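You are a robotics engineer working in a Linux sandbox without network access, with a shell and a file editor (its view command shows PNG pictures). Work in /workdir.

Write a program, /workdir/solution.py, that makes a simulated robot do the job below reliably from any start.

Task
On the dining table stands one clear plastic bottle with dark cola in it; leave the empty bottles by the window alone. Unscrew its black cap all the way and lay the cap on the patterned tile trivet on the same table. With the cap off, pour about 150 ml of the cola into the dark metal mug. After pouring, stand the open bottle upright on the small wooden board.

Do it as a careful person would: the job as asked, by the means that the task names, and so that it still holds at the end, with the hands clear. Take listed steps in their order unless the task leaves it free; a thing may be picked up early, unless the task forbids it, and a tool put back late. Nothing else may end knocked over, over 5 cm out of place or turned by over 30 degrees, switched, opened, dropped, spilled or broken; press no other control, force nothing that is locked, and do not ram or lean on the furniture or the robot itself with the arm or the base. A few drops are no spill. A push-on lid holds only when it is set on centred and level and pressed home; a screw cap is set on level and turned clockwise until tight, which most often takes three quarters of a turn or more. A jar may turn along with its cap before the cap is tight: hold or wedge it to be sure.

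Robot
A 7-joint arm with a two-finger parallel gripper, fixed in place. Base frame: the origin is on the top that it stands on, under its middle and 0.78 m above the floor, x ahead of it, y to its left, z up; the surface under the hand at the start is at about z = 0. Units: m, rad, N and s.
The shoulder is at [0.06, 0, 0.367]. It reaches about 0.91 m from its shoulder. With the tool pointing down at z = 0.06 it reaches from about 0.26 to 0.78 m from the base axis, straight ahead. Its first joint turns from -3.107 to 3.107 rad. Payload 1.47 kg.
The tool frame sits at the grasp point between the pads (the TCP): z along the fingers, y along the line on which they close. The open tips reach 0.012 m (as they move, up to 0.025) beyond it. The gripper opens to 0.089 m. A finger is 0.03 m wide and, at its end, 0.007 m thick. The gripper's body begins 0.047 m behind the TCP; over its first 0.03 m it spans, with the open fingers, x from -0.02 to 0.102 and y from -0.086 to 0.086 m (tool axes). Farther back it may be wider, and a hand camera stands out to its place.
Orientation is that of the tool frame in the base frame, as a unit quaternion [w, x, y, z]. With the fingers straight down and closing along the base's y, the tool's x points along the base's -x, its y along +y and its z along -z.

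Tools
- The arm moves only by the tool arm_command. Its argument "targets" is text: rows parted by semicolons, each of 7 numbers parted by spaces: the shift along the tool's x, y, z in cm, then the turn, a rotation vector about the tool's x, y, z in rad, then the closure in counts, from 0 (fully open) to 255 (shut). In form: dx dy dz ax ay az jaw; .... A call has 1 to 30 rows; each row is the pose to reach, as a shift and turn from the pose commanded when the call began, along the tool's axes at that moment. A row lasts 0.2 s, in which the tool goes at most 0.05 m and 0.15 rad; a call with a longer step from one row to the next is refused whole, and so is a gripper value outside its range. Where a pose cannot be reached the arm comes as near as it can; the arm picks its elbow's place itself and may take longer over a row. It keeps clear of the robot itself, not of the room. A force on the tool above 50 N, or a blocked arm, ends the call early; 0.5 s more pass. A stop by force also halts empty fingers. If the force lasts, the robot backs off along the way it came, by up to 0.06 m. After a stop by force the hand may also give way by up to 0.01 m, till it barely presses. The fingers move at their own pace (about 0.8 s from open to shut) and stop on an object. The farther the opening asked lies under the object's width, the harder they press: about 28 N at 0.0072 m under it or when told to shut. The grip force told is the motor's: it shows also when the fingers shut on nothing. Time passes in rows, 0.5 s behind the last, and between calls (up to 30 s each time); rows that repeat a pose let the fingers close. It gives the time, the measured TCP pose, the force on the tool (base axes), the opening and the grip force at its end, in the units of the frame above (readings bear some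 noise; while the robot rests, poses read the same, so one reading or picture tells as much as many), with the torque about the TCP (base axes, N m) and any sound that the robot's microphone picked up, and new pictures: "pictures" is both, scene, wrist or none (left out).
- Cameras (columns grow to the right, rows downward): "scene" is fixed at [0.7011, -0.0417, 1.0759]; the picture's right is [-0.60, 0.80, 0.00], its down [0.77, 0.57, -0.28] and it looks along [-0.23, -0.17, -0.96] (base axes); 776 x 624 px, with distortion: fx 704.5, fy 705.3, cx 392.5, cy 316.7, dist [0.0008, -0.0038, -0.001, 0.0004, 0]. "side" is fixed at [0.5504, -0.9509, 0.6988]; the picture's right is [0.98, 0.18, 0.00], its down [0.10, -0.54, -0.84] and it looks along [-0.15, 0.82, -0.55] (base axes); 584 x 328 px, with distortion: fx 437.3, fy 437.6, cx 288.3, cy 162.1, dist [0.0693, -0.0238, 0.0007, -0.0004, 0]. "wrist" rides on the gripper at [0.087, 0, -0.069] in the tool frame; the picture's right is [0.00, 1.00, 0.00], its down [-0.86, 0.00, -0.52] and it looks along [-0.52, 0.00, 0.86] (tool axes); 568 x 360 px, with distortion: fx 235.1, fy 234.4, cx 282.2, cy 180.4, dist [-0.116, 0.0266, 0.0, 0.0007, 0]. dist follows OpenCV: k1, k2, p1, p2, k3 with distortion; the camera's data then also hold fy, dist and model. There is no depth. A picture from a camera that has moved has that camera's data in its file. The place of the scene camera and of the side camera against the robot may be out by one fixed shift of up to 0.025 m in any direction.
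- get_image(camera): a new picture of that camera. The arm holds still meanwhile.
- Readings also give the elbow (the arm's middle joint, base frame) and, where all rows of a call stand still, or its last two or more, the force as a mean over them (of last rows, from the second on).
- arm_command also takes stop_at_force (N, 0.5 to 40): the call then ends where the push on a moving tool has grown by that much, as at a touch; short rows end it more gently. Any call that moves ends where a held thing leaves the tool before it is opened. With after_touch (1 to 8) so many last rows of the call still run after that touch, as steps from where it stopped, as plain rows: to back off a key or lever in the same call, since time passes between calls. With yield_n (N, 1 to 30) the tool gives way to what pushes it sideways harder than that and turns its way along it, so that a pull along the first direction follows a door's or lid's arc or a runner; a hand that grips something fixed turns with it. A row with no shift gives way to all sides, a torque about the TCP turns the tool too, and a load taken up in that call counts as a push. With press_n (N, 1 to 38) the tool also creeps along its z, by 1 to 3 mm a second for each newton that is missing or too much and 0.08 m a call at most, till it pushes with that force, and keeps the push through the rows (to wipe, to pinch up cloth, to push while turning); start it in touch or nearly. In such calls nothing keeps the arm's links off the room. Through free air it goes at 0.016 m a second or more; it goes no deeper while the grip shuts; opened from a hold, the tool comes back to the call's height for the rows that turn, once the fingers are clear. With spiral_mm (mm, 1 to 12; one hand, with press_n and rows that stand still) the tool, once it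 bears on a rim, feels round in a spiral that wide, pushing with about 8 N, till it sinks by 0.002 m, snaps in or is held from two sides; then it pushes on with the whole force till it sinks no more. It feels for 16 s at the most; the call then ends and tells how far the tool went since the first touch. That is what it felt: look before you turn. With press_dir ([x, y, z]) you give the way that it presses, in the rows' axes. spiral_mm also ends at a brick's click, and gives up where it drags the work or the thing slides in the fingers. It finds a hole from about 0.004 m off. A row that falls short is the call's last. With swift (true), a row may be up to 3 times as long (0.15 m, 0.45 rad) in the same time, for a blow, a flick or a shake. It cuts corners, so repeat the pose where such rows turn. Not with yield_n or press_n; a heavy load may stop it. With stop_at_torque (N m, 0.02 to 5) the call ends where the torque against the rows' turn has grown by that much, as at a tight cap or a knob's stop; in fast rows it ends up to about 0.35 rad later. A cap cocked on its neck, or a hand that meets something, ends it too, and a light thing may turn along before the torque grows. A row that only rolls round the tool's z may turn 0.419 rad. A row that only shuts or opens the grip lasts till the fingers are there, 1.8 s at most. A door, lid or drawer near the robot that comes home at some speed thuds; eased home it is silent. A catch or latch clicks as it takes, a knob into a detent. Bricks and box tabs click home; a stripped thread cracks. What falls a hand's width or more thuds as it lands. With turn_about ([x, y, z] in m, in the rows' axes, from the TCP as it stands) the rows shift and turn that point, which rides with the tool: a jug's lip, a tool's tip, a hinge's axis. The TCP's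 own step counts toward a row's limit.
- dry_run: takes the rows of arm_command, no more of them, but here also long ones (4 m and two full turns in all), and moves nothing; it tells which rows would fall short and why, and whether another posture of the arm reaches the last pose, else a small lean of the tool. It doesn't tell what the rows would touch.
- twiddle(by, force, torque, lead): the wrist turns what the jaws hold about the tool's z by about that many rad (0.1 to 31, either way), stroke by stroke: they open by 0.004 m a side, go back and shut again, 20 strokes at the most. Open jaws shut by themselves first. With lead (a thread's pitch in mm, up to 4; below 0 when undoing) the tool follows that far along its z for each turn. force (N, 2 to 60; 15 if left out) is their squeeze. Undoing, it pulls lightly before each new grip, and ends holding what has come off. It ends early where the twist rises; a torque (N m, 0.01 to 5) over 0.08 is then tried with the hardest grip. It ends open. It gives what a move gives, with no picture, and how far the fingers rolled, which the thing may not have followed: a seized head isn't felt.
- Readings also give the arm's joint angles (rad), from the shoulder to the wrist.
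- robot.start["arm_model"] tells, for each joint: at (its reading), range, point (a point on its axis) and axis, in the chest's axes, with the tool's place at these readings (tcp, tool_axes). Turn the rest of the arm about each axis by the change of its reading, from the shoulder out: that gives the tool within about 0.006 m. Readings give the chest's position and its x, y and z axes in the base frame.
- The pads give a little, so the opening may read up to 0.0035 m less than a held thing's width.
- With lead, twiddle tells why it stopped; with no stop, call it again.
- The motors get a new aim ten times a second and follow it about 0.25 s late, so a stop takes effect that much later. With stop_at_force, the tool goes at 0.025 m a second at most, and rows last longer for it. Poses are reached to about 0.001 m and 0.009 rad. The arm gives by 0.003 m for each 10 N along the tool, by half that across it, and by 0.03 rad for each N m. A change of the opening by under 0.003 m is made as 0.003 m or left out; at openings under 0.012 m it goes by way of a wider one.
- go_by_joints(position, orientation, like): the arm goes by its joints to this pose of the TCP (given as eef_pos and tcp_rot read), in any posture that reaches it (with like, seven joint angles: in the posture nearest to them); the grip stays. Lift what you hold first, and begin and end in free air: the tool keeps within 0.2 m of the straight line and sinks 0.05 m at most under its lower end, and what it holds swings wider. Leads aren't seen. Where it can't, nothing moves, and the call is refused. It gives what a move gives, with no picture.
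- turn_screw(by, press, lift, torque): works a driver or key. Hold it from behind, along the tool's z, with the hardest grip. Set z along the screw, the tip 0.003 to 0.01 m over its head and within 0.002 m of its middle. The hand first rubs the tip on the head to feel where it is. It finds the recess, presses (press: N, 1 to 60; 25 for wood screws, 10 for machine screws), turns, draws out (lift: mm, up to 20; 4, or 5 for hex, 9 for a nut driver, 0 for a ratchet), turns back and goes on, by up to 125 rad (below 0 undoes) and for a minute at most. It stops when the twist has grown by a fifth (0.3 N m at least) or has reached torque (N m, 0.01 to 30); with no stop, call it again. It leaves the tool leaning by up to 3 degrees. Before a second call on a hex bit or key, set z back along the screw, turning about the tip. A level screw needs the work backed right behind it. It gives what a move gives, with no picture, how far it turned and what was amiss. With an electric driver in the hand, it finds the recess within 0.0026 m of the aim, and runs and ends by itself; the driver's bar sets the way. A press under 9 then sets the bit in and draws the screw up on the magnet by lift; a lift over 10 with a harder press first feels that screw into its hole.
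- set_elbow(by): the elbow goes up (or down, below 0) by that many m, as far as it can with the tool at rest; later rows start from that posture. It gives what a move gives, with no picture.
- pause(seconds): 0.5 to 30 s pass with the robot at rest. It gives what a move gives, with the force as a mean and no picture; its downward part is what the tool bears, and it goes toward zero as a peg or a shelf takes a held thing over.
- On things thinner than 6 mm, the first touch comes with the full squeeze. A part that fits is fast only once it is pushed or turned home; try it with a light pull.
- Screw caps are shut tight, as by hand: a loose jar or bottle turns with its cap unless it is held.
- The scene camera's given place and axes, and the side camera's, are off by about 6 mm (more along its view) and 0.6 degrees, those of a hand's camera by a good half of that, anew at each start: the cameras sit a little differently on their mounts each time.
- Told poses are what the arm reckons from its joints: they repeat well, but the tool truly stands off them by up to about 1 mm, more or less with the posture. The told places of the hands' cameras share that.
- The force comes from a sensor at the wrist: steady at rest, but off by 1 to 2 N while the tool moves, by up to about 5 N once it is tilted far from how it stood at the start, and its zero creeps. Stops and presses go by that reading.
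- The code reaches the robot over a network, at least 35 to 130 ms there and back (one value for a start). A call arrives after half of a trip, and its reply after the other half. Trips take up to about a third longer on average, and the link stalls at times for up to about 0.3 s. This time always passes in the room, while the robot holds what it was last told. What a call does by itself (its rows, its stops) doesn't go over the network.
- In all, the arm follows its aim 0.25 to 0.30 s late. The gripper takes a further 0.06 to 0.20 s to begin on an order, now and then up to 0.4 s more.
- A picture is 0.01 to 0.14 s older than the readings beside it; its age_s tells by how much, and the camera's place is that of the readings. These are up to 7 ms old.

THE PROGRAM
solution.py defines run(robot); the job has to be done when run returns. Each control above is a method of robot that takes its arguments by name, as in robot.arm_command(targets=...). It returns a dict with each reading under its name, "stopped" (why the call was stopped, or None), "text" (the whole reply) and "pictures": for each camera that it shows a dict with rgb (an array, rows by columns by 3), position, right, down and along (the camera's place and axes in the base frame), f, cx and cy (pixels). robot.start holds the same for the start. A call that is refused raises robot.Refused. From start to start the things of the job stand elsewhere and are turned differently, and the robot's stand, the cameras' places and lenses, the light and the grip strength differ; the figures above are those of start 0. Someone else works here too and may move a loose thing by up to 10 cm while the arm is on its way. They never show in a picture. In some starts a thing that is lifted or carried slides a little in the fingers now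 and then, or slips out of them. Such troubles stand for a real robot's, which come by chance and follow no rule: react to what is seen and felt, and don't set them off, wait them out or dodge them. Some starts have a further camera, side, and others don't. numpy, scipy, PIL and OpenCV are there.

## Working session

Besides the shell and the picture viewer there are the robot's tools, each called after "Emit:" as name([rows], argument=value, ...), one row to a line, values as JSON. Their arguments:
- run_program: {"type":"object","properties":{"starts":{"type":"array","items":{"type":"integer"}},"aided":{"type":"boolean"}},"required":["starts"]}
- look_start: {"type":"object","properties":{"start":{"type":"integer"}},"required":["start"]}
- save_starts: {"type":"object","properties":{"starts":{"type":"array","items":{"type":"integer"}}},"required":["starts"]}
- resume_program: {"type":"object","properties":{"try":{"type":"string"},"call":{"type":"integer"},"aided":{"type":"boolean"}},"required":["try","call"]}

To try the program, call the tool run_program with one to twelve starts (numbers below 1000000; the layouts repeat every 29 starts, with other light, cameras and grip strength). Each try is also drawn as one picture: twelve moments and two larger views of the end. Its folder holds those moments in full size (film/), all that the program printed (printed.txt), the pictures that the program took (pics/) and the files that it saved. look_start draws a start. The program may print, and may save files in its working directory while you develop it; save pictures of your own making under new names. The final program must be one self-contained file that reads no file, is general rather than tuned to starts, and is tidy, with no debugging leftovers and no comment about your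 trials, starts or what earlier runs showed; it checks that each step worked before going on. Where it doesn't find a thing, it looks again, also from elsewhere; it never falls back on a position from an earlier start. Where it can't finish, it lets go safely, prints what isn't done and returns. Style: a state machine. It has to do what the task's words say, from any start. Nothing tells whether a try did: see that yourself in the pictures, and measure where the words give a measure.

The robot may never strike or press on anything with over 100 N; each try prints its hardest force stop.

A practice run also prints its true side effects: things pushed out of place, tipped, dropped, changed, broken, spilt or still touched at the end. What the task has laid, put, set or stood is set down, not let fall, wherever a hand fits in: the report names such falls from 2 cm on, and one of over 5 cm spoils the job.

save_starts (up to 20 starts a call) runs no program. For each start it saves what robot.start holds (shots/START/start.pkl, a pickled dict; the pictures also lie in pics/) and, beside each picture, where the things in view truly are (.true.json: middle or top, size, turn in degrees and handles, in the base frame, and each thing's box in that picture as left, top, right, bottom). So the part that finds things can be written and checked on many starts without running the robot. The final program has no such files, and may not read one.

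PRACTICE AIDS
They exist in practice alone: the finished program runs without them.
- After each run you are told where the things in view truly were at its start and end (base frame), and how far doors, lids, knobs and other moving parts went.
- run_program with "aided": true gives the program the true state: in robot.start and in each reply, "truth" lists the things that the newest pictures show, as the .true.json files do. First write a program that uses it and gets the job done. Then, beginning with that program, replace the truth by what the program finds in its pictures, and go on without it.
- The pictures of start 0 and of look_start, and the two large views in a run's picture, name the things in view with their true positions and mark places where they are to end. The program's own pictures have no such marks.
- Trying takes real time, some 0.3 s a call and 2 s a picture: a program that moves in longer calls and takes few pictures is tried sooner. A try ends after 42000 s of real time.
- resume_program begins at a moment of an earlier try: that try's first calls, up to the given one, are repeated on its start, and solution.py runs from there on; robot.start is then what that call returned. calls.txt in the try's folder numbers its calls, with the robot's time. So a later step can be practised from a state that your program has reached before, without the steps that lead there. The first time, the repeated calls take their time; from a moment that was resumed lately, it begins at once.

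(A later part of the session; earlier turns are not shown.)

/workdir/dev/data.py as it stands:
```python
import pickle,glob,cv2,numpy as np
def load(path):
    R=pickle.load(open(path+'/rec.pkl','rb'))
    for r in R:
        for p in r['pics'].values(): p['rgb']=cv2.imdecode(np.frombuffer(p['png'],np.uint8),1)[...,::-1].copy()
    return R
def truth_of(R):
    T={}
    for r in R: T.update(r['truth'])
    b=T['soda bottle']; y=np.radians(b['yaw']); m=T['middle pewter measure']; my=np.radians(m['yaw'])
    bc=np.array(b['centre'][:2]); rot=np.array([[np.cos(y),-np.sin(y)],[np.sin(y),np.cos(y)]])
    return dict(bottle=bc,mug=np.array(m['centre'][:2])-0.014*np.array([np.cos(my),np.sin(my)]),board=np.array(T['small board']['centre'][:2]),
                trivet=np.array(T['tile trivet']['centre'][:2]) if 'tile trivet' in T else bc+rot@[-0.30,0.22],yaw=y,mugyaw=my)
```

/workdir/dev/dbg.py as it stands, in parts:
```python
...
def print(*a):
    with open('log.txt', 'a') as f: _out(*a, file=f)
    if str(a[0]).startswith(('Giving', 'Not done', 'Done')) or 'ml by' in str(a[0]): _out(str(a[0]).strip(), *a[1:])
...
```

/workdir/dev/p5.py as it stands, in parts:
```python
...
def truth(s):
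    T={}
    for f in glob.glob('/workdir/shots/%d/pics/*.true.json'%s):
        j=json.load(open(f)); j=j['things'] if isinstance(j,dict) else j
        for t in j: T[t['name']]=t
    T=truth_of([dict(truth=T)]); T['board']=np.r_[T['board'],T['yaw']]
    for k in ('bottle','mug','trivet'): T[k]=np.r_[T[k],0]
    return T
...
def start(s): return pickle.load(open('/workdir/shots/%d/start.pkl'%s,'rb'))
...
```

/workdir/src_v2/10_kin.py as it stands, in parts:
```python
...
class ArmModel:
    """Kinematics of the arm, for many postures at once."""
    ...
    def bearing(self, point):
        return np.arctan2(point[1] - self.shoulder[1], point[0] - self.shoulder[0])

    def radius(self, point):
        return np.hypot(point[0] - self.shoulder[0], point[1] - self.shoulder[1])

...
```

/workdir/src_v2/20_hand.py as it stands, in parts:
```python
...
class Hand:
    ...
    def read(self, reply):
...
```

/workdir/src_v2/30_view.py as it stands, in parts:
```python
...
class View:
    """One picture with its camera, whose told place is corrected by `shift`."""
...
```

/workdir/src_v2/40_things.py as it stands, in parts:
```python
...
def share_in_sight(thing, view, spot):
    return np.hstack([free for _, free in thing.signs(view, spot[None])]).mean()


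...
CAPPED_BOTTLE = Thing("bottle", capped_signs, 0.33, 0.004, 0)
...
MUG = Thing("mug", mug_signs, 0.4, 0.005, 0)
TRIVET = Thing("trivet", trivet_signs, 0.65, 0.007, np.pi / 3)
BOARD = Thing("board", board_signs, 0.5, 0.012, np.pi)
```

```bash
cd /workdir; cat src/50_plan.py src/55_flow.py
```

```text
# ------------------------------------------------------------------ ways for the hand

Way = namedtuple("Way", "cost poses choice", defaults=[None])
Obstacle = namedtuple("Obstacle", "place radius height half_sides", defaults=[0.0])
ROBOT_BASE = [Obstacle((0.06, 0.0), 0.085, 0.35), Obstacle((0.0, 0.025), 0.0, 0.1, (0.145, 0.18))]
APPROACHES = np.radians([-95, -80, -65, -50, -38, -27, -17, -8, 8, 17, 27, 38, 50, 65, 80, 95])


def holding(bottle, approach, floor):
    """The tool's pose when it holds the bottle that stands at `bottle` on the height `floor`."""
    return at_height(bottle, floor + GRASP_HEIGHT) - GRASP_SHORT * heading(approach), tool_sideways(approach)


def looking(hold, axes):
    """The place, level behind a hold, from which the hand camera sees the whole bottle."""
    return hold - LAST_LOOK * at_height(axes[:, 2], 0)


def grasp_ways(model, bottle, floor):
    """From high behind the bottle to holding it from the side and up again."""
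    ways = []
    for aside in APPROACHES:
        hold, axes = holding(bottle, model.bearing(bottle) + aside, floor)
        behind = hold - STAND_OFF * axes[:, 2]
        places = [at_height(behind, SAFE_HEIGHT), behind, looking(hold, axes), hold, at_height(hold, CARRY_HEIGHT)]
        ways.append(Way(0.2 * abs(abs(aside) - 0.7), [(place, axes) for place in places], aside))
    return ways


def pour_pose(mug, approach, side, tilt):
    """The tool's pose that holds the bottle's lip over the mug, tilted by `tilt` degrees."""
    toward = heading(approach + side * np.pi / 2)
    lean = turn(np.cross(UP, toward) * np.radians(tilt))
    lip = at_height(mug, np.interp(tilt, *LIP_HEIGHT)) - 0.006 * toward
    place, axes = holding(-0.012 * toward, approach, -BOTTLE_HEIGHT)
    return lip + lean @ place, lean @ axes


def pour_ways(model, mug):
    """To above the mug, tilting all the way and back."""
    ways = []
    for aside in APPROACHES:
        for side in (-1, 1):
            choice = (mug, model.bearing(mug) + aside, side)
            poses = [pour_pose(*choice, tilt) for tilt in (0, 25, 55, 78, FULL_TILT, 55, 25, 0)]
            ways.append(Way(0.2 * abs(abs(aside) - 0.7), poses, choice))
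    return ways


def stand_ways(model, board):
    """To above the board's middle or close by, down onto it, and away backward."""
    ways = []
    for along, across in [(0, 0), (0.025, 0), (-0.025, 0), (0, 0.015), (0, -0.015)]:
        spot = at_height(board, 0) + turn(UP * board[2]) @ [along, across, 0]
        for aside in APPROACHES:
            stand, axes = holding(spot, model.bearing(spot) + aside, BOARD_TOP)
            behind = looking(stand, axes)
            places = [at_height(stand, CARRY_HEIGHT), stand, behind, at_height(behind, SAFE_HEIGHT)]
            cost = 0.1 * abs(abs(aside) - 0.7) + 0.25 * bool(along or across)
            ways.append(Way(cost, [(place, axes) for place in places], spot))
    return ways


def reach_down_ways(model, spot, height, leeway):
    """Fingers down from high over `spot`, or `leeway` beside it, to `height`."""
    ways = []
    for offset in [np.zeros(3)] + [leeway * heading(angle) for angle in np.arange(6) * np.pi / 3 if leeway]:
        low = at_height(spot, height) + offset
        for twist in TWIST + np.arange(8) * np.pi / 4:
            axes = tool_down(model.bearing(low) + twist)
            cost = 0.05 * twist + 0.3 * offset.any()
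            ways.append(Way(cost, [(at_height(low, OVER_BOTTLE), axes), (low, axes)], twist))
    return ways


def rate_ways(model, q, ways, obstacles):
    """Follows each way from its posture in q. Gives the end postures and a merit for each way.

    The merit grows with the joints' room and with the distance from the obstacles, which are upright
    cylinders or boxes. A way that cannot be followed gets minus infinity.
    """
    room, gap = np.full(len(q), 0.5), np.full(len(q), 0.04)
    for poses in zip(*(way.poses for way in ways)):
        places, turns = (np.array(each) for each in zip(*poses))
        tcp, tool = model.forward(q)[:2]
        swing = turn_vector(tool.transpose(0, 2, 1) @ turns)
        for share in (0.25, 0.5, 0.75, 1.0):
            q, miss = model.solve(q, tcp + share * (places - tcp), tool @ turn(share * swing), 4)
            room = np.minimum(room, np.where(miss < 0.015, model.room(q), 0))
            middles, radii = model.spheres(q, NOTHING if points_down(turns[0]) else HELD_BODY)
            middles, radii = middles[:, FOREARM:], radii[FOREARM:]
            for place, radius, height, half_sides in obstacles:
                outside = np.maximum(np.abs(middles[..., :2] - place[:2]) - half_sides, 0)
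                beside, above = apart(outside, (0, 0)) - radius, middles[..., 2] - height
                gap = np.minimum(gap, (np.hypot(np.maximum(beside, 0), np.maximum(above, 0)) - radii).min(1))
    merit = np.sqrt(room.clip(0) / 0.5) + 2 * np.sqrt(gap.clip(0) / 0.04) - [way.cost for way in ways]
    return q, np.where((room > 0.05) & (gap > 0), merit, -np.inf)


def best_way(model, postures, ways, later, obstacles):
    """The index of the best way, with the legs that come `later` in mind, or None."""
    q, merit = rate_ways(model, postures, ways, obstacles)
    first = np.arange(len(ways))
    for leg in later:
        kept = np.argsort(-merit)[:16].repeat(len(leg))
        q, gain = rate_ways(model, q[kept], leg * (len(kept) // len(leg)), obstacles)
        first, merit = first[kept], merit[kept] + np.maximum(gain, -5)
    return first[merit.argmax()] if np.isfinite(merit.max()) else None


# ------------------------------------------------------------------ the flow


def cola_under(heads, tilt):
    """The ml in the bottle, tilted by `tilt` degrees, when the cola stands `heads` m above the lip."""
    heights, thickness = np.linspace(INSIDE[0][0], BOTTLE_HEIGHT, 100, retstep=True)
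    radii, angle = np.interp(heights, *INSIDE), np.radians(max(tilt, 1))
    surface = radii[-1] + ((heights - BOTTLE_HEIGHT) * np.cos(angle) - np.c_[heads]) / np.sin(angle)
    chord = np.clip(surface / radii, -1, 1)
    return 1e6 * thickness * (np.arccos(chord) - chord * np.sqrt(1 - chord ** 2)) @ radii ** 2


class Flow:
    """Reckons what runs out of the bottle, for many guesses of what it held, and fits that to weighings.

    The force sensor's error changes with every move, so differences between weighings at rest count
    most. The law of a weir, here the bottle's lip, bridges the time in which the arm moves.
    """

    def __init__(self, cola, now):
        offsets = np.arange(-300, 300, 1.0)
        self.held = cola + offsets
        self.gone = np.zeros_like(offsets)
        self.misfit = 4 * np.log1p((offsets / 30) ** 2)
        self.time, self.tilt = now, 0.0
        self.errors, self.noise = None, NOISE_AT_REST

    def rates(self, tilt):
        heads = np.linspace(0, 0.04, 21)
        return WEIR * np.interp(self.held - self.gone, cola_under(heads, tilt), heads) ** 2

    def advance(self, now, tilt):
        """Goes on to the time `now`, while the tilt changes evenly to `tilt`."""
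        steps = int(abs(now - self.time) / 0.05) + 1
        for share in (np.arange(steps) + 0.5) / steps:
            self.gone += self.rates(self.tilt + share * (tilt - self.tilt)) * max(now - self.time, 0) / steps
        self.time, self.tilt = max(now, self.time), tilt

    def tilted(self, tilt, rows, now):
        """Takes in a move of so many rows, whose reply came at `now`."""
        self.advance(now - MOVE_AGE - rows * ROW_TIME, self.tilt)
        self.advance(now - MOVE_AGE, tilt)
        self.noise = NOISE_OF_MOVE

    def weigh(self, weight, now):
        self.advance(now - WEIGHING_AGE, self.tilt)
        errors = ML_PER_NEWTON * weight + self.gone
        if self.errors is not None:
            self.misfit += 4 * np.log1p(((errors - self.errors) / self.noise) ** 2 / 4)
        self.errors, self.noise = errors, NOISE_AT_REST

    def likely(self, values):
        return np.average(values, weights=np.exp((self.misfit.min() - self.misfit) / 2))

    def tilt_for(self, wanted):
        """The tilt at which the flow has become gentle when `wanted` ml are gone."""
        tilts = np.arange(FULL_TILT, DRY_TILT, -1.0)
        return np.interp(self.likely(self.held) - wanted, [cola_under([LAST_HEAD], each)[0] for each in tilts], tilts)

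    def seconds_left(self, wanted):
        """How long after the last weighing's reply the bottle has to be told to tilt back."""
        rate = 0.85 * self.likely(self.rates(self.tilt))
        return (wanted - self.likely(self.gone)) / max(rate, 0.5) - WEIGHING_AGE - STOP_LAG
```

```bash
cd /workdir; cat src/60_job.py
```

```text
# ------------------------------------------------------------------ the job


class Job:
    """The state machine. Each state is a method that returns the next state, or None at the end."""

    def __init__(self, robot):
        self.hand = Hand(robot)
        self.model = self.hand.model
        self.eyes = Eyes(self.hand)
        scene = View(robot.start["pictures"]["scene"])
        self.middle = scene.origin - scene.axes[2] * scene.origin[2] / scene.axes[2, 2]
        self.spots = {}         # name -> (x, y, yaw)
        self.scene_error = {}   # name -> how far beside its place the scene camera shows the thing
        self.resting = None     # a pose in which the held thing can be set down
        self.push = 25          # N on the cap while it is broken loose
        self.filled = None      # ml in the bottle before pouring, by its level
        self.cola = None        # ml in it now
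        self.poured = 0.0
        self.cap_off = self.cap_laid = self.bottle_stood = False

    def run(self):
        state, visits = self.survey, Counter()
        try:
            while state:
                name = state.__name__
                visits[name] += 1
                if visits[name] > 8:
                    raise Stuck(f"the step {name} keeps failing")
                print(f"{self.hand.time:6.1f} s  {name}")
                state = state()
        except (Stuck, self.hand.robot.Refused) as trouble:
            print("Giving up:", trouble)
            self.let_go()
        print("Not done: " + ", ".join(self.to_do()) if self.to_do() else f"Done, with {self.poured:.0f} ml poured.")

    def to_do(self):
        steps = {"unscrew the cap": self.cap_off, "lay the cap on the trivet": self.cap_laid,
                 f"pour {DOSE} ml into the mug ({self.poured:.0f} ml are in it)": self.poured > ENOUGH,
                 "stand the bottle on the board": self.bottle_stood}
        return [step for step, done in steps.items() if not done]

    # ---- looking

    def seek(self, thing, views):
        """Finds a thing round its last place, or anywhere if that is not known."""
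        near, reach = (self.spots[thing.name], SHIFT_REACH) if thing.name in self.spots else (self.middle, 0.6)
        spot = find(thing, views, near, reach, self.look_alike(thing))
        if spot is None:
            return False
        if thing is not OPEN_BOTTLE or apart(spot, near) > 0.015:   # else the fingers knew its place better
            self.spots[thing.name] = spot
        return True

    def look_alike(self, thing):
        """The place of the thing that `thing` could be mistaken for."""
        return self.spots.get({"bottle": "mug", "mug": "bottle"}.get(thing.name))

    def match_cameras(self, thing, pairs):
        """Learns the scene camera's error at a thing from pictures of both cameras."""
        spot, errors = self.spots[thing.name], []
        for wrist, scene in pairs:
            true, shown = find(thing, [wrist], spot, 0.03), find(thing, [scene], spot, 0.07)
            if true is not None and shown is not None:
                errors.append((shown - true) * [1, 1, 0])
        if errors:
            self.scene_error[thing.name] = np.mean(errors, 0)

    def have_moved(self, *things):
        """Whether the scene camera shows that someone has moved a thing. Notes where to, or forgets its place."""
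        view, moved = self.eyes.scene(), False
        for thing in (each for each in things if each.name in self.scene_error):
            error = self.scene_error[thing.name]
            due = self.spots[thing.name] + error
            if stands_at(thing, view, due):
                continue
            shown = find(thing._replace(sure=0.6), [view], due, SHIFT_REACH)
            if shown is not None and apart(shown, due) > 0.012:
                self.spots[thing.name], moved = shown - error, True
            elif shown is None and share_in_sight(thing, view, due) > 0.4:
                del self.spots[thing.name]
                moved = True
        return moved

    def obstacles(self):
        mug = self.spots["mug"]
        return ROBOT_BASE + [Obstacle(mug, MUG_RADIUS, MUG_TOP), Obstacle(mug, HANDLE_REACH, HANDLE_TOP)]

    def choose(self, ways, later=(), more_obstacles=()):
        """The best of the ways from the present posture, or None."""
        postures = np.tile(self.hand.joints, (len(ways), 1))
        best = best_way(self.model, postures, ways, later, self.obstacles() + list(more_obstacles))
        return None if best is None else ways[best]

    def look_for(self, things):
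        """Looks the table over, from ever other places, till it has found the things. Gives those that it has not."""
        for aside, radius in SURVEYS:
            pairs = []
            for bearing in self.model.bearing(self.middle) + aside + np.array([0.45, -0.15, -0.75]):
                self.hand.hover(at_height(self.model.shoulder, 0.5) + radius * heading(bearing))
                pairs.append((self.eyes.wrist(), self.eyes.scene()))
            for thing in things:
                if not self.seek(thing, [wrist for wrist, _ in pairs]):
                    self.spots.pop(thing.name, None)
                elif thing in (MUG, BOARD):
                    self.match_cameras(thing, pairs)
            things = [thing for thing in things if thing.name not in self.spots]
            if not things:
                break
        return things

    def survey(self):
        """Sees how things stand, with empty fingers, and takes up the first step that is not done."""
        self.hand.rise(0.33)
        bottle = OPEN_BOTTLE if self.cap_off else CAPPED_BOTTLE
        lost = self.look_for([bottle, MUG, BOARD, TRIVET] + [CAP] * self.cap_off)
        if lost:
            self.cap_laid &= CAP not in lost
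            self.bottle_stood &= bottle not in lost
            raise Stuck("cannot find the " + ", ".join(thing.name for thing in lost))
        if not self.cap_off:
            return self.grip_cap
        self.cap_laid = apart(self.spots["cap"], self.spots["trivet"]) < TRIVET_RADIUS - CAP_RADIUS
        self.bottle_stood = on_board(self.spots["bottle"], self.spots["board"])
        if not self.cap_laid:
            return self.fetch_cap
        return self.grip_bottle if self.to_do() else None

    def sight(self, thing):
        """Sights a thing from two opposite sides, which cancels the camera's error, and stays over it."""
        hand, spot = self.hand, self.spots[thing.name]
        hand.hover(at_height(spot, OVER_BOTTLE), TWIST + np.pi)
        first = find(thing, [self.eyes.wrist()], spot, 0.04)
        for _ in range(2):
            hand.roll(np.pi / 2)
        second = find(thing, [self.eyes.wrist()], spot, 0.04)
        if first is None or second is None or apart(first, second) > 0.025:
            return False
        self.eyes.mount += hand.axes.T @ at_height(first - second, 0) / 2
        self.spots[thing.name] = (first + second) / 2
        hand.move(at_height(self.spots[thing.name], OVER_BOTTLE), hand.upright())
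        hand.tare()
        return True

    # ---- the cap

    def grip_cap(self):
        hand = self.hand
        if not self.sight(CAPPED_BOTTLE):
            return self.survey
        if hand.move(at_height(self.spots["bottle"], CAP_TOP), step=0.005, stop_at_force=2 * TOUCH):
            hand.grip(SHUT)
            self.resting = (hand.place, hand.axes)
            if hand.holds(2 * CAP_RADIUS):
                return self.loosen_cap
        return self.back_off

    def press_centred(self, push):
        """Pushes the bottle down, giving way sideways till it stands flat on its whole foot."""
        hand = self.hand
        for _ in range(10):
            aim = (hand.place + self.spots["bottle"]) / 2 + 0.0002 * hand.force
            hand.move(at_height(aim, hand.place[2]), hand.upright(), rest=2, press_n=push)
            if apart(hand.force, (0, 0)) < 1.5 and abs(hand.force[2] - push) < 3:
                break

    def wind_back(self):
        """Takes a new grip on the cap if the wrist is near the end of its turn."""
        hand = self.hand
        if hand.joints[6] < -1.0:
            hand.grip(AJAR)
            for stroke in [(2.6 - hand.joints[6]) / 2] * 2:
                hand.roll(stroke)
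            hand.grip(SHUT)

    def loosen_cap(self):
        """Breaks the cap loose while the push holds the bottle fast on its mat."""
        self.wind_back()
        self.press_centred(self.push)
        for _ in range(2):
            self.hand.roll(-0.35)
        self.push = 35
        return self.unscrew_cap if abs(self.hand.twist) < LOOSE_TWIST else self.loosen_cap

    def unscrew_cap(self):
        """Turns the cap well past the end of its thread, then tries whether it lifts off."""
        hand = self.hand
        self.press_centred(3)
        for _ in range(4):
            self.wind_back()
            hand.move(at_height(self.spots["bottle"], hand.place[2] + 0.0003), hand.upright())
            hand.roll(-1.8, press_n=3)
        seated = hand.place
        hand.move(seated + 0.01 * UP, step=0.005)
        if hand.weigh() > 2:
            hand.move(seated, step=0.003)
            return self.loosen_cap
        beside = seated - 0.2 * heading(self.model.bearing(seated))
        self.cap_off, self.resting = True, (at_height(beside, MAT_TOP + CAP_HEIGHT), hand.axes)
        return self.lay_cap

    def lay_cap(self):
        hand, aimed = self.hand, self.spots["trivet"]
        self.spots.pop("cap", None)
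        hand.rise(OVER_BOTTLE, step=0.01)
        if not hand.holds(2 * CAP_RADIUS):
            return self.put_back
        way = self.choose(reach_down_ways(self.model, aimed, TRIVET_TOP + CAP_HEIGHT, 0.03))
        if way is None:
            raise Stuck("cannot reach the trivet")
        low, axes = way.poses[1]
        for height in (OVER_BOTTLE, 0.15):
            hand.move(at_height(low, height), axes)
            if not hand.holds(2 * CAP_RADIUS) or not self.seek(TRIVET, [self.eyes.wrist()]):
                return self.put_back
            if apart(self.spots["trivet"], aimed) > 0.02:
                return self.lay_cap
        hand.move(low + 0.04 * UP)
        if hand.holds(2 * CAP_RADIUS) and hand.touch_down(low, axes):
            self.spots["cap"] = at_height(low, 0)
        return self.back_off

    def fetch_cap(self):
        """Picks the cap up from where it has fallen or been put."""
        hand = self.hand
        if not self.sight(CAP):
            return self.survey
        way = self.choose(reach_down_ways(self.model, self.spots["cap"], CAP_HEIGHT, 0),
                          more_obstacles=[Obstacle(self.spots["bottle"], BOTTLE_RADIUS, CAP_TOP)])
        if way is None:
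            raise Stuck("cannot reach the cap")
        low, axes = way.poses[1]
        hand.jaw = AJAR
        hand.move(*way.poses[0])
        hand.move(low + 0.06 * UP)
        hand.touch_down(low, axes)
        hand.move(hand.place + 0.005 * UP)
        hand.grip(SHUT)
        self.resting = (hand.place, hand.axes)
        return self.lay_cap if hand.holds(2 * CAP_RADIUS) else self.back_off

    # ---- the bottle

    def grip_bottle(self):
        """Comes at the bottle from the side that suits pouring and setting down, and lifts it."""
        hand, model, spot = self.hand, self.model, self.spots["bottle"]
        floor = BOARD_TOP if self.bottle_stood else MAT_TOP
        ways = grasp_ways(model, spot, floor)
        postures = np.array([model.sideways(*way.poses[0], np.sign(way.choice)) for way in ways])
        later = [pour_ways(model, self.spots["mug"]), stand_ways(model, self.spots["board"])]
        best = best_way(model, postures, ways, later, self.obstacles() + [Obstacle(self.spots["cap"], 0.03, 0.04)])
        if best is None:
            raise Stuck("cannot reach the bottle from the side")
        high, far, near, (hold, axes), _ = ways[best].poses
        hand.swing(*high, postures[best])
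        aside = np.zeros(3)
        for place, _ in (far, near):
            hand.move(place + aside, axes)
            view = self.eyes.wrist()
            seen = find(OPEN_BOTTLE, [view], spot, 0.04)
            if seen is None or apart(seen, spot) > 0.02:
                return self.back_off
            aside = axes[:, 1] * (axes[:, 1] @ (seen - hold))
        self.cola = cola_seen(view, spot + aside, floor)
        if not hand.move(hold + aside, axes, step=0.005, stop_at_force=2 * TOUCH):
            return self.back_off
        hand.tare()
        hand.grip(SHUT)
        if not hand.holds(2 * BOTTLE_RADIUS):
            return self.back_off
        self.resting, self.bottle_stood = (hold + aside, axes), False
        self.spots["bottle"] = spot + aside
        if not self.poured:
            self.filled = self.cola
        return self.lift_bottle

    def lift_bottle(self):
        """Lifts a little to feel that the grip bears the bottle, then all the way, and weighs the cola."""
        hand = self.hand
        for height, step in ((hand.place[2] + 0.015, 0.005), (CARRY_HEIGHT, 0.015)):
            hand.rise(height, step)
            weight = hand.weigh()
            if weight < 2 * EMPTY_WEIGHT or not hand.holds(2 * BOTTLE_RADIUS):
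                return self.put_back
        weighed = ML_PER_NEWTON * (weight - EMPTY_WEIGHT)
        self.cola = np.clip(self.cola or weighed, weighed - 80, weighed + 80)
        return self.carry_bottle

    def carry_bottle(self):
        if not self.hand.holds(2 * BOTTLE_RADIUS):
            return self.put_back
        self.have_moved(MUG, BOARD)
        if "mug" not in self.spots or "board" not in self.spots:
            return self.put_back
        return self.stand_bottle if self.poured > ENOUGH else self.pour

    def tilt(self, way, flow, angle):
        """Tilts the bottle over the mug to an angle in degrees."""
        hand = self.hand
        rows = int(abs(angle - hand.tilt()) / TILT_STEP) + 1
        hand.follow([pour_pose(*way.choice, each) for each in np.linspace(hand.tilt(), angle, rows + 1)[1:]])
        flow.tilted(hand.tilt(), rows, hand.time)

    def pour(self):
        hand = self.hand
        way = self.choose(pour_ways(self.model, self.spots["mug"]), [stand_ways(self.model, self.spots["board"])])
        if way is None or not hand.move(*way.poses[0], step=0.02):
            return self.put_back
        if self.have_moved(MUG):
            return self.carry_bottle
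        flow = Flow(self.cola, hand.time)
        self.tilt(way, flow, DRY_TILT)
        if not self.have_moved(MUG):
            self.dose(way, flow, DOSE - self.poured)
        self.tilt(way, flow, 0)
        self.poured += flow.likely(flow.gone)
        self.cola = flow.likely(flow.held - flow.gone)
        return self.carry_bottle

    def dose(self, way, flow, wanted):
        """Lets the cola run at a steady tilt, weighing all the while, and stops it in time."""
        hand, deadline = self.hand, self.hand.time + 40
        flow.weigh(hand.weigh(0.5), hand.time)
        while hand.holds(2 * BOTTLE_RADIUS) and hand.time < deadline:
            if flow.tilt_for(wanted) > flow.tilt + 1:
                self.tilt(way, flow, flow.tilt_for(wanted))
            flow.weigh(hand.weigh(0.5), hand.time)
            if flow.seconds_left(wanted) < 1.0:
                time.sleep(max(flow.seconds_left(wanted), 0))
                break
        self.tilt(way, flow, flow.tilt - 1.9 * TILT_STEP)

    def stand_bottle(self):
        hand = self.hand
        way = self.choose(stand_ways(self.model, self.spots["board"]))
        if way is None or not hand.move(*way.poses[0], step=0.02):
            return self.put_back
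        if self.have_moved(MUG, BOARD):
            return self.carry_bottle
        (stand, axes), behind = way.poses[1:3]
        self.resting, self.spots["bottle"] = (stand, axes), way.choice
        if not (hand.move(stand + 0.07 * UP, axes, step=0.02) and hand.touch_down(stand, axes)):
            return self.put_back
        hand.grip(OPEN)
        hand.move(*behind, step=0.015)
        self.check_dose(cola_seen(self.eyes.wrist(), way.choice, BOARD_TOP))
        hand.rise(SAFE_HEIGHT)
        return self.survey

    def check_dose(self, left):
        """Takes the drop of the cola's level as a second measure of what was poured."""
        print(f"          {self.poured:.0f} ml by weight")
        if left is not None and self.filled is not None:
            print(f"          {self.filled - left:.0f} ml by level")
            if abs(self.filled - left - self.poured) < 60:
                self.poured += 0.75 * (self.filled - left - self.poured)

    # ---- getting out of trouble

    def put_back(self):
        """Sets down what is held."""
        hand = self.hand
        if hand.is_laden():
            place, axes = self.resting
            if apart(hand.place, place) > 0.02:
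                hand.rise(CARRY_HEIGHT + 0.04)
                hand.move(at_height(place, hand.place[2]), axes, step=0.02)
            hand.touch_down(place, axes)
        return self.back_off

    def back_off(self):
        """Opens the fingers, draws the hand back along them and takes it up."""
        hand = self.hand
        hand.grip(OPEN)
        hand.move(hand.place - LAST_LOOK * hand.axes[:, 2], step=0.015)
        hand.rise(SAFE_HEIGHT)
        return self.survey

    def let_go(self):
        try:
            if self.hand.jaw != OPEN:
                self.put_back()
                self.back_off()
        except self.hand.robot.Refused as trouble:
            print("Cannot let go:", trouble)


def on_board(spot, board):
    offset = turn(-UP * board[2]) @ (spot - board)
    return all(np.abs(offset[:2]) < np.array(BOARD_HALF) - BOTTLE_RADIUS)


def run(robot):
    Job(robot).run()
```

```bash
cd /workdir; cat dev/c1.py; cat dev/dbg.py; cat dev/base.py; cat dev/sum.sh; ls runs; ls runs/017_start114 runs/017_start114/pics; cat runs/017_start114/log.txt | head -80
```

```text
exec(open('/workdir/dev/f1.py').read().split("if __name__")[0])
def cap2(view, guesses):
    foot, top = (CAP_RADIUS, TRIVET_TOP), (CAP_RADIUS, TRIVET_TOP + CAP_HEIGHT)
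    return (dark_disc(view, guesses, 0.012, 0.03, TRIVET_TOP + CAP_HEIGHT / 2, 0.5)
            + round_outline(view, guesses, [(*top, 90, 270), (*foot, -90, 90)], []))
def cap3(view, guesses):
    foot, top = (CAP_RADIUS, TRIVET_TOP), (CAP_RADIUS, TRIVET_TOP + CAP_HEIGHT)
    return (dark_disc(view, guesses, 0.014, 0.027, TRIVET_TOP + CAP_HEIGHT / 2, 0.4))
def surveys(run):
    import os
    W=[(f[:-5],json.load(open(f))) for f in sorted(glob.glob(run+'/pics/*_wrist.json'))][1:]
    W=[(f,j) for f,j in W if j['position'][2]>0.55]
    return [[View(loadpic(f)) for f,_ in W[i:i+3]] for i in range(3,len(W)-2,3)]
if __name__=='__main__':
  for run in ['runs/013_start%d'%s for s in (29,34,37,38,39,40,53)]+['runs/015_start100']+['runs/016_start%d'%s for s in (102,103,104,105)]:
    true=[r for r in parse(run) if r['who'].startswith('move<touch_down<lay_cap')][-1]['p']*[1,1,0]
    for V in surveys(run)[:3 if run.endswith('105') else 1]:
        out=[]
        for sg in (cap_signs,cap2,cap3):
            th=CAP._replace(signs=sg,sure=-1); g=find(th,V,true,0.02); f=find(th,V,np.array([.45,.2,0]),0.5,true)
            out.append('%.2f d=%.3f | %.2f %s'%(sc(th,V,g),apart(g,true),sc(th,V,f),f[:2].round(2)))
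        print(run[-8:],'   '.join(out))


# ---- dev only
_out = print
def print(*a):
    with open('log.txt', 'a') as f: _out(*a, file=f)
    if str(a[0]).startswith(('Giving', 'Not done', 'Done')) or 'ml by' in str(a[0]): _out(str(a[0]).strip(), *a[1:])
np.set_printoptions(precision=4, suppress=True, linewidth=200)
_find = find
def find(thing, views, near, reach, taken=None):
    g = _find(thing._replace(sure=-9), views, near, reach, taken); s = match(thing.signs, views, g[None])[0]
    print('      find', thing.name, len(views), 'reach', reach, g, '%.2f' % s, 'd=%.3f' % apart(g, near), '' if s >= thing.sure else 'MISS')
    return g if s >= thing.sure else None
_cs = cola_seen
def cola_seen(view, bottle, floor):
    levels = np.arange(0.04, 0.17, 0.0003)
    scores = match(level_signs, [view], grid(bottle[0], bottle[1], floor + levels)); level = levels[scores.argmax()]
    r = _cs(view, bottle, floor)
    print('      LEVEL', r, 'level %.4f score %.2f second %.2f' % (level, scores.max(), scores[np.abs(levels - level) > 0.005].max()), 'spot', bottle, 'floor', floor, 'origin', view.origin)
    return r
_read = Hand.read
def _rd(self, reply):
    _read(self, reply); self.n = getattr(self, 'n', -1) + 1
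    import sys as _s
    f = _s._getframe(1); names = []
    while f and len(names) < 5 and f.f_code.co_name != 'run': names.append(f.f_code.co_name); f = f.f_back
    print('   .', self.time, '<'.join(n for n in names if n not in ('follow',)), self.place, 'F', self.force, 'M', reply['moment'], 'w', self.opening, reply['grasp_force'], 'q', self.joints.round(2), (self.stopped or '')[:70], reply.get('sound') or '')
Hand.read = _rd
_tilt = Job.tilt
def _tl(self, way, flow, angle):
    a = self.hand.tilt(); _tilt(self, way, flow, angle); print('      tilt %.2f -> %.2f' % (angle, self.hand.tilt()), 'from %.2f' % a, 'held %.0f gone %.1f' % (flow.likely(flow.held), flow.likely(flow.gone)))
Job.tilt = _tl
_fw = Flow.weigh
def _w(self, weight, now):
    _fw(self, weight, now); print('      flow w %.3f held %.0f gone %.1f rate %.1f' % (weight, self.likely(self.held), self.likely(self.gone), self.likely(self.rates(self.tilt))))
Flow.weigh = _w
_fi = Flow.__init__
def _i(self, cola, now):
    _fi(self, cola, now); print('      PRIOR %.0f' % cola)
Flow.__init__ = _i
_sa = stands_at
def stands_at(thing, view, spot):
    nudges = np.linspace(-0.006, 0.006, 7); G = spot + grid(nudges, nudges, [0.0]); s = match(thing.signs, [view], G, least=0.1)
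    print('      STANDS', thing.name, 'sight %.2f borne %.2f' % (share_in_sight(thing, view, spot), s.max()), G[s.argmax()] - spot)
    return _sa(thing, view, spot)
import sys,time,json,pickle,glob; sys.path.insert(0,'/workdir/dev')
from data import *
from mont import mont
exec(''.join(open(f).read() for f in sorted(glob.glob('/workdir/src/*.py'))))
np.set_printoptions(precision=3,suppress=True,linewidth=170)
def loadpic(p):
    d=json.load(open(p+'.json')); d['rgb']=cv2.imread(p+'.png')[...,::-1].copy(); return d
def sc(thing,views,g): return float(match(thing.signs,views,g[None])[0]) if g is not None else -1
#!/bin/bash
# short summary of run folders
for d in "$@"; do echo "== $d: $(grep 's  [a-z_]*$' $d/log.txt | awk '{printf "%s ", $3}' | sed 's/_bottle/B/g; s/_cap/C/g')"
echo "   $(grep 'PRIOR\|LEVEL' $d/log.txt | awk '{printf "%s %.0f(%s/%s) ", substr($1,1,1), $2, $6, $8}') wt $(grep 'weigh<lift' $d/log.txt | sed 's/.*F \[\([^]]*\)\].*/\1/' | awk '{printf "%s ", $3}') standz $(grep 'touch_down<stand' $d/log.txt | tail -1 | sed 's/[^[]*\[\([^]]*\)\].*/\1/' | awk '{print $3}') $(grep 'ml by' $d/log.txt | awk '{printf "%s:%s ", $4, $1}') MISS: $(grep 'MISS' $d/log.txt | awk '$3==3 || $2!="mug" {printf "%s ", $2}')"
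echo "   $(grep STANDS $d/log.txt | awk '{printf "%s %s/%s ", substr($2,1,1), $4, $6}')"; done
003_start0
004_start0
005_start0
006_start0
007_start0
008_start1
009_start1
010_start1
011_start0
011_start10
011_start11
011_start12
011_start2
011_start3
011_start4
011_start5
011_start6
011_start7
011_start8
011_start9
012_start1
013_start29
013_start32
013_start34
013_start36
013_start37
013_start38
013_start39
013_start40
013_start41
013_start42
013_start53
013_start55
014_start40
015_start100
015_start101
016_start102
016_start103
016_start104
016_start105
017_start106
017_start107
017_start108
017_start109
017_start110
017_start111
017_start112
017_start113
017_start114
017_start115
017_start116
017_start117
runs/017_start114:
calls.txt
film
film.png
log.txt
pics
printed.txt
solution.py

runs/017_start114/pics:
000_scene.json
000_scene.png
000_side.json
000_side.png
000_wrist.json
000_wrist.png
003_wrist.json
003_wrist.png
004_scene.json
004_scene.png
006_wrist.json
006_wrist.png
007_scene.json
007_scene.png
009_wrist.json
009_wrist.png
010_scene.json
010_scene.png
013_wrist.json
013_wrist.png
014_scene.json
014_scene.png
016_wrist.json
016_wrist.png
017_scene.json
017_scene.png
019_wrist.json
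019_wrist.png
020_scene.json
020_scene.png
023_wrist.json
023_wrist.png
024_scene.json
024_scene.png
026_wrist.json
026_wrist.png
027_scene.json
027_scene.png
029_wrist.json
029_wrist.png
030_scene.json
030_scene.png
033_wrist.json
033_wrist.png
034_scene.json
034_scene.png
036_wrist.json
036_wrist.png
037_scene.json
037_scene.png
039_wrist.json
039_wrist.png
040_scene.json
040_scene.png
   . 0.0 __init__<__init__ [0.199  0.3466 0.4804] F [0. 0. 0.] M [0.0, 0.0, 0.0] w 0.0888 0.0 q [ 1.03 -0.34  0.12  1.94  0.04  1.54 -1.99]  
   0.0 s  survey
   . 6.2 swing<hover<look_for<survey [0.1617 0.3455 0.4999] F [-0.2  0.5  0.2] M [-0.09, -0.03, -0.01] w 0.0888 0.0 q [ 1.21 -0.37  0.06  1.91  0.02  1.6   2.72]  
   . 8.0 swing<hover<look_for<survey [0.3394 0.2271 0.5004] F [ 0.1 -0.1 -0.3] M [0.0, 0.01, 0.01] w 0.0888 0.0 q [ 0.64 -0.37  0.03  1.91  0.01  1.6   2.73]  
   . 10.6 swing<hover<look_for<survey [0.4191 0.0316 0.4998] F [-0.4  0.2  0.1] M [-0.03, -0.08, 0.01] w 0.0888 0.0 q [ 0.06 -0.37  0.02  1.91  0.01  1.6   2.74]  
      find bottle 3 reach 0.6 [0.6937 0.0582 0.    ] 0.68 d=0.433 
      find mug 3 reach 0.6 [0.5726 0.3223 0.    ] 0.81 d=0.227 
      find mug 1 reach 0.03 [0.5708 0.3211 0.    ] 0.83 d=0.002 
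      find mug 1 reach 0.07 [0.5716 0.3138 0.    ] 0.79 d=0.009 
      find mug 1 reach 0.03 [0.5736 0.3236 0.    ] 0.83 d=0.002 
      find mug 1 reach 0.07 [0.5716 0.3141 0.    ] 0.78 d=0.008 
      find mug 1 reach 0.03 [0.5718 0.3283 0.    ] 0.81 d=0.006 
      find mug 1 reach 0.07 [0.5718 0.3141 0.    ] 0.79 d=0.008 
      find board 3 reach 0.6 [0.3939 0.3836 0.7854] 0.86 d=0.084 
      find board 1 reach 0.03 [0.3945 0.3836 0.7854] 0.87 d=0.001 
      find board 1 reach 0.07 [0.3965 0.3742 0.7767] 0.89 d=0.010 
      find board 1 reach 0.03 [0.3939 0.3836 0.7854] 0.86 d=0.000 
      find board 1 reach 0.07 [0.3971 0.3742 0.7941] 0.89 d=0.010 
      find board 1 reach 0.03 [0.3933 0.3842 0.7854] 0.84 d=0.001 
      find board 1 reach 0.07 [0.3977 0.376  0.7418] 0.59 d=0.008 
      find trivet 3 reach 0.6 [0.3267 0.0012 0.1833] 0.53 d=0.314 MISS
   . 25.8 swing<hover<look_for<survey [0.0091 0.4576 0.4999] F [-0.3  0.  -0.1] M [-0.02, -0.05, 0.01] w 0.0888 0.0 q [ 1.6  -0.03  0.08  1.57  0.    1.6   2.74]  
   . 28.3 swing<hover<look_for<survey [0.2747 0.4071 0.5006] F [-0.1  0.1 -0.3] M [-0.02, -0.03, 0.0] w 0.0888 0.1 q [ 1.25 -0.03 -0.16  1.58  0.    1.59  2.74]  
   . 30.2 swing<hover<look_for<survey [0.4674 0.2138 0.4998] F [-0.3 -0.2 -0.3] M [0.02, -0.05, 0.0] w 0.0888 0.0 q [ 0.91 -0.03 -0.41  1.57 -0.01  1.6   2.75]  
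      find trivet 3 reach 0.6 [0.5339 0.3232 0.5323] 0.29 d=0.189 MISS
   . 37.2 swing<hover<look_for<survey [0.3524 0.3554 0.4998] F [-0.4  0.1  0.3] M [-0.02, -0.05, -0.01] w 0.0888 0.1 q [ 1.07 -0.03 -0.18  1.58 -0.01  1.6   2.75]  
   . 39.9 swing<hover<look_for<survey [0.502  0.1296 0.5002] F [-0.4 -0.1  0. ] M [0.02, -0.05, 0.0] w 0.0888 0.1 q [ 0.73 -0.03 -0.44  1.57 -0.01  1.6   2.75]  
   . 42.3 swing<hover<look_for<survey [ 0.4973 -0.1431  0.5002] F [0.4 0.1 0.7] M [-0.03, 0.06, 0.0] w 0.0888 0.1 q [-0.23 -0.03 -0.08  1.58  0.    1.59  2.74]  
      find trivet 3 reach 0.6 [0.3823 0.0086 0.1309] 0.35 d=0.308 MISS
   . 48.9 swing<hover<look_for<survey [0.1001 0.2972 0.4993] F [-0.1 -0.1 -0.2] M [0.02, -0.02, 0.01] w 0.0888 0.2 q [ 1.35 -0.56  0.06  2.06  0.03  1.65  2.71]  
   . 50.6 swing<hover<look_for<survey [0.2621 0.2221 0.5001] F [-0.2 -0.1  0.1] M [0.02, -0.03, 0.0] w 0.0888 0.1 q [ 0.79 -0.56  0.02  2.05  0.02  1.65  2.72]  
   . 52.5 swing<hover<look_for<survey [0.3518 0.0695 0.4998] F [-0.2  0.  -0.1] M [-0.01, -0.02, 0.01] w 0.0888 0.1 q [ 0.19 -0.56  0.03  2.05  0.02  1.65  2.73]  
      find trivet 3 reach 0.6 [ 0.326  -0.0002  0.096 ] 0.64 d=0.315 MISS
Giving up: cannot find the trivet
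Not done: unscrew the cap, lay the cap on the trivet, pour 150 ml into the mug (0 ml are in it), stand the bottle on the board
```

```bash
cd /workdir; cat dev/data.py; cat dev/p5.py; ls shots/0 shots/0/pics; cat shots/0/pics/*scene.true.json | head -50
```

```text
import pickle,glob,cv2,numpy as np
def load(path):
    R=pickle.load(open(path+'/rec.pkl','rb'))
    for r in R:
        for p in r['pics'].values(): p['rgb']=cv2.imdecode(np.frombuffer(p['png'],np.uint8),1)[...,::-1].copy()
    return R
def truth_of(R):
    T={}
    for r in R: T.update(r['truth'])
    b=T['soda bottle']; y=np.radians(b['yaw']); m=T['middle pewter measure']; my=np.radians(m['yaw'])
    bc=np.array(b['centre'][:2]); rot=np.array([[np.cos(y),-np.sin(y)],[np.sin(y),np.cos(y)]])
    return dict(bottle=bc,mug=np.array(m['centre'][:2])-0.014*np.array([np.cos(my),np.sin(my)]),board=np.array(T['small board']['centre'][:2]),
                trivet=np.array(T['tile trivet']['centre'][:2]) if 'tile trivet' in T else bc+rot@[-0.30,0.22],yaw=y,mugyaw=my)
exec(open('/workdir/dev/base.py').read())
def truth(s):
    T={}
    for f in glob.glob('/workdir/shots/%d/pics/*.true.json'%s):
        j=json.load(open(f)); j=j['things'] if isinstance(j,dict) else j
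        for t in j: T[t['name']]=t
    T=truth_of([dict(truth=T)]); T['board']=np.r_[T['board'],T['yaw']]
    for k in ('bottle','mug','trivet'): T[k]=np.r_[T[k],0]
    return T
def obst(T): return ROBOT_BASE+[Obstacle(T['mug'],MUG_RADIUS,MUG_TOP),Obstacle(T['mug'],HANDLE_REACH,HANDLE_TOP)]
def visible(st,M,q,pose,thing,spot):
    for p,R in pose: q=M.solve(q,p[None],R[None],20)[0]
    v=View(st['pictures']['scene']); c,r=M.spheres(q,np.vstack([HELD_BODY,HELD_NECK])); v.hide(c[0],r)
    return np.hstack([f for _,f in thing.signs(v,spot[None])]).mean()
def plan(st,T,vis=False):
    M=ArmModel(st); obs=obst(T); A=np.degrees(APPROACHES).round(); out={}
    q=M.downward(at_height(T['bottle'],OVER_BOTTLE),np.pi+1.0)[None]; W=reach_down_ways(M,T['trivet'],0.04,0.03)
    i=best_way(M,q.repeat(len(W),0),W,[],obs); out['lay']=None if i is None else (int(i//8),int(i%8),round(float(rate_ways(M,q,[W[i]],obs)[1][0]),2))
    G=grasp_ways(M,T['bottle'],MAT_TOP); P=pour_ways(M,T['mug']); S=stand_ways(M,T['board']); Q=np.array([M.sideways(*w.poses[0],np.sign(w.choice)) for w in G])
    i=best_way(M,Q,G,[P,S],obs+[Obstacle(T['trivet'],0.03,0.04)]); out['grasp']=out['pour']=out['stand']=None
    if i is None: return out
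    q,m=rate_ways(M,Q[i:i+1],[G[i]],obs); out['grasp']=(int(A[i]),round(float(m[0]),2))
    if vis: out['v0']=(round(float(visible(st,M,q,[],MUG,T['mug'])),2),round(float(visible(st,M,q,[],BOARD,T['board'])),2))
    j=best_way(M,q.repeat(len(P),0),P,[S],obs)
    if j is None: return out
    if vis: out['vmug']=[round(float(visible(st,M,q,P[j].poses[:k],MUG,T['mug'])),2) for k in (1,2,3)]
    q,m=rate_ways(M,q,[P[j]],obs); out['pour']=(int(A[j//2]),int(j%2),round(float(m[0]),2))
    k=best_way(M,q.repeat(len(S),0),S,[],obs)
    if k is None: return out
    if vis: out['vboard']=round(float(visible(st,M,q,S[k].poses[:1],BOARD,T['board'])),2)
    q,m=rate_ways(M,q,[S[k]],obs); out['stand']=(int(A[k%16]),int(k//16),round(float(m[0]),2))
    return out
def start(s): return pickle.load(open('/workdir/shots/%d/start.pkl'%s,'rb'))
if __name__=='__main__':
    for s in range(29): print(s,plan(start(s),truth(s),True))
shots/0:
pics
start.pkl

shots/0/pics:
000_scene.json
000_scene.png
000_scene.true.json
000_side.json
000_side.png
000_side.true.json
000_wrist.json
000_wrist.png
000_wrist.true.json
{"time_s": 0.0, "things": [{"name": "soda bottle", "centre": [0.58, -0.45, 0.129], "size": [0.08, 0.08, 0.248], "yaw": 0.0, "tilt": 0, "foot_top_z": [0.005, 0.253], "box": [183, 227, 262, 317]}, {"name": "middle pewter measure", "centre": [0.642, -0.183, 0.075], "size": [0.108, 0.08, 0.151], "yaw": -31.0, "tilt": 0, "foot_top_z": [0.0, 0.151], "box": [304, 377, 382, 449]}, {"name": "small board", "centre": [0.6, -0.01, 0.006], "size": [0.2, 0.15, 0.012], "yaw": 0.0, "tilt": 0, "foot_top_z": [0.0, 0.012], "box": [376, 389, 536, 561]}, {"name": "lid", "centre": [0.58, -0.45, 0.245], "size": [0.038, 0.038, 0.024], "yaw": 0.0, "tilt": 0, "foot_top_z": [0.233, 0.257], "box": [180, 217, 215, 251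]}, {"name": "tile trivet", "centre": [0.28, -0.23, 0.008], "size": [0.23, 0.199, 0.016], "yaw": 22.0, "tilt": 0, "foot_top_z": [0.0, 0.016], "box": [392, 164, 528, 295]}]}
```

```bash
cd /workdir; cat > dev/s1.py <<'E'
exec(open('/workdir/dev/p5.py').read().split("if __name__")[0])
if __name__=='__main__':
  for s in range(40):
    st=start(s); T=truth(s); M=ArmModel(st); sc_=View(st['pictures']['scene']); mid=sc_.origin-sc_.axes[2]*sc_.origin[2]/sc_.axes[2,2]
    b0=M.bearing(mid)
    print(s,'mid b=%.2f r=%.2f'%(b0,M.radius(mid)),' '.join('%s %.2f/%.2f'%(k,M.bearing(T[k])-b0,M.radius(T[k])) for k in ('bottle','mug','board','trivet')), 'sight',[round(float(share_in_sight(th,sc_,np.r_[T[th.name][:2],0])),1) for th in (CAPPED_BOTTLE,MUG,BOARD,TRIVET)])
E
python3 dev/s1.py
```

```text
0 mid b=-0.54 r=0.45 bottle -0.17/0.69 mug 0.24/0.60 board 0.52/0.54 trivet -0.27/0.32 sight [1.0, 1.0, 1.0, 1.0]
1 mid b=0.38 r=0.37 bottle -0.18/0.65 mug 0.23/0.56 board 0.55/0.56 trivet -0.12/0.27 sight [1.0, 1.0, 1.0, 1.0]
2 mid b=0.42 r=0.42 bottle -0.22/0.65 mug 0.19/0.55 board 0.51/0.56 trivet -0.16/0.27 sight [1.0, 1.0, 1.0, 1.0]
3 mid b=0.78 r=0.48 bottle -0.52/0.62 mug -0.04/0.47 board 0.24/0.57 trivet -0.35/0.25 sight [1.0, 1.0, 1.0, 1.0]
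4 mid b=0.54 r=0.28 bottle -0.34/0.65 mug 0.05/0.63 board 0.39/0.56 trivet -0.28/0.27 sight [1.0, 1.0, 1.0, 1.0]
5 mid b=0.36 r=0.39 bottle -0.22/0.67 mug 0.47/0.35 board 0.48/0.56 trivet -0.25/0.30 sight [1.0, 1.0, 1.0, 1.0]
6 mid b=0.33 r=0.37 bottle -0.13/0.65 mug 0.26/0.61 board 0.60/0.56 trivet -0.07/0.27 sight [1.0, 1.0, 1.0, 1.0]
7 mid b=0.79 r=0.42 bottle -0.52/0.62 mug -0.08/0.45 board 0.23/0.57 trivet -0.35/0.25 sight [1.0, 1.0, 1.0, 1.0]
8 mid b=0.68 r=0.33 bottle -0.48/0.65 mug -0.03/0.61 board 0.25/0.56 trivet -0.42/0.27 sight [1.0, 1.0, 1.0, 1.0]
9 mid b=0.42 r=0.46 bottle -0.28/0.67 mug 0.45/0.34 board 0.42/0.56 trivet -0.30/0.30 sight [1.0, 1.0, 1.0, 1.0]
10 mid b=0.33 r=0.37 bottle -0.14/0.65 mug 0.28/0.67 board 0.60/0.56 trivet -0.07/0.27 sight [1.0, 1.0, 1.0, 1.0]
11 mid b=0.37 r=0.42 bottle -0.28/0.64 mug 0.13/0.56 board 0.48/0.51 trivet -0.37/0.27 sight [1.0, 1.0, 1.0, 1.0]
12 mid b=0.87 r=0.39 bottle -0.60/0.62 mug -0.12/0.64 board 0.15/0.57 trivet -0.44/0.25 sight [1.0, 1.0, 1.0, 1.0]
13 mid b=0.69 r=0.53 bottle -0.42/0.62 mug 0.39/0.41 board 0.33/0.57 trivet -0.25/0.25 sight [1.0, 1.0, 1.0, 1.0]
14 mid b=0.72 r=0.40 bottle -0.45/0.62 mug 0.00/0.59 board 0.30/0.57 trivet -0.29/0.25 sight [1.0, 1.0, 1.0, 1.0]
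15 mid b=0.57 r=0.51 bottle -0.37/0.65 mug 0.11/0.63 board 0.37/0.56 trivet -0.30/0.27 sight [1.0, 1.0, 1.0, 1.0]
16 mid b=0.84 r=0.34 bottle -0.58/0.62 mug -0.12/0.58 board 0.18/0.57 trivet -0.41/0.25 sight [1.0, 1.0, 1.0, 1.0]
17 mid b=0.58 r=0.35 bottle -0.38/0.65 mug 0.11/0.63 board 0.35/0.56 trivet -0.32/0.27 sight [1.0, 1.0, 1.0, 1.0]
18 mid b=0.16 r=0.39 bottle -0.02/0.67 mug 0.44/0.68 board 0.68/0.56 trivet -0.04/0.30 sight [1.0, 1.0, 1.0, 1.0]
19 mid b=0.51 r=0.47 bottle -0.38/0.67 mug -0.02/0.68 board 0.33/0.56 trivet -0.40/0.30 sight [1.0, 1.0, 1.0, 1.0]
20 mid b=0.74 r=0.49 bottle -0.54/0.65 mug -0.18/0.52 board 0.19/0.56 trivet -0.48/0.27 sight [1.0, 1.0, 1.0, 1.0]
21 mid b=0.97 r=0.31 bottle -0.71/0.62 mug 0.23/0.35 board 0.04/0.57 trivet -0.54/0.25 sight [1.0, 1.0, 1.0, 1.0]
22 mid b=0.46 r=0.38 bottle -0.27/0.65 mug 0.12/0.59 board 0.47/0.56 trivet -0.20/0.27 sight [1.0, 1.0, 1.0, 1.0]
23 mid b=0.65 r=0.34 bottle -0.45/0.65 mug -0.09/0.51 board 0.28/0.56 trivet -0.39/0.27 sight [1.0, 1.0, 1.0, 1.0]
24 mid b=0.51 r=0.45 bottle -0.32/0.65 mug 0.12/0.53 board 0.42/0.56 trivet -0.25/0.27 sight [1.0, 1.0, 1.0, 1.0]
25 mid b=0.70 r=0.35 bottle -0.51/0.65 mug 0.29/0.35 board 0.23/0.56 trivet -0.44/0.27 sight [1.0, 1.0, 1.0, 1.0]
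26 mid b=0.56 r=0.38 bottle -0.29/0.62 mug 0.13/0.61 board 0.46/0.57 trivet -0.12/0.25 sight [1.0, 1.0, 1.0, 1.0]
27 mid b=0.25 r=0.35 bottle -0.16/0.64 mug 0.31/0.60 board 0.60/0.51 trivet -0.25/0.27 sight [1.0, 1.0, 1.0, 1.0]
28 mid b=0.62 r=0.40 bottle -0.42/0.65 mug -0.10/0.56 board 0.31/0.56 trivet -0.36/0.27 sight [1.0, 1.0, 1.0, 1.0]
29 mid b=-0.30 r=0.44 bottle -0.41/0.69 mug 0.00/0.60 board 0.28/0.54 trivet -0.51/0.32 sight [1.0, 1.0, 1.0, 1.0]
30 mid b=0.87 r=0.45 bottle -0.67/0.65 mug -0.25/0.56 board 0.06/0.56 trivet -0.61/0.27 sight [1.0, 1.0, 1.0, 1.0]
31 mid b=0.46 r=0.43 bottle -0.26/0.65 mug 0.15/0.55 board 0.47/0.56 trivet -0.20/0.27 sight [1.0, 1.0, 1.0, 1.0]
32 mid b=0.78 r=0.36 bottle -0.51/0.62 mug -0.04/0.47 board 0.24/0.57 trivet -0.35/0.25 sight [1.0, 1.0, 1.0, 1.0]
33 mid b=0.42 r=0.40 bottle -0.22/0.65 mug 0.17/0.63 board 0.51/0.56 trivet -0.16/0.27 sight [1.0, 1.0, 1.0, 1.0]
34 mid b=0.45 r=0.60 bottle -0.31/0.67 mug 0.39/0.35 board 0.39/0.56 trivet -0.33/0.30 sight [1.0, 1.0, 1.0, 1.0]
35 mid b=0.81 r=0.37 bottle -0.61/0.65 mug -0.23/0.61 board 0.12/0.56 trivet -0.55/0.27 sight [1.0, 1.0, 1.0, 1.0]
36 mid b=0.62 r=0.45 bottle -0.35/0.62 mug 0.09/0.45 board 0.40/0.57 trivet -0.18/0.25 sight [1.0, 1.0, 1.0, 1.0]
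37 mid b=0.71 r=0.38 bottle -0.51/0.65 mug -0.06/0.61 board 0.22/0.56 trivet -0.45/0.27 sight [1.0, 1.0, 1.0, 1.0]
38 mid b=0.57 r=0.37 bottle -0.43/0.67 mug 0.30/0.34 board 0.28/0.56 trivet -0.45/0.30 sight [1.0, 1.0, 1.0, 1.0]
39 mid b=0.49 r=0.33 bottle -0.29/0.65 mug 0.13/0.67 board 0.44/0.56 trivet -0.23/0.27 sight [1.0, 1.0, 1.0, 1.0]
```

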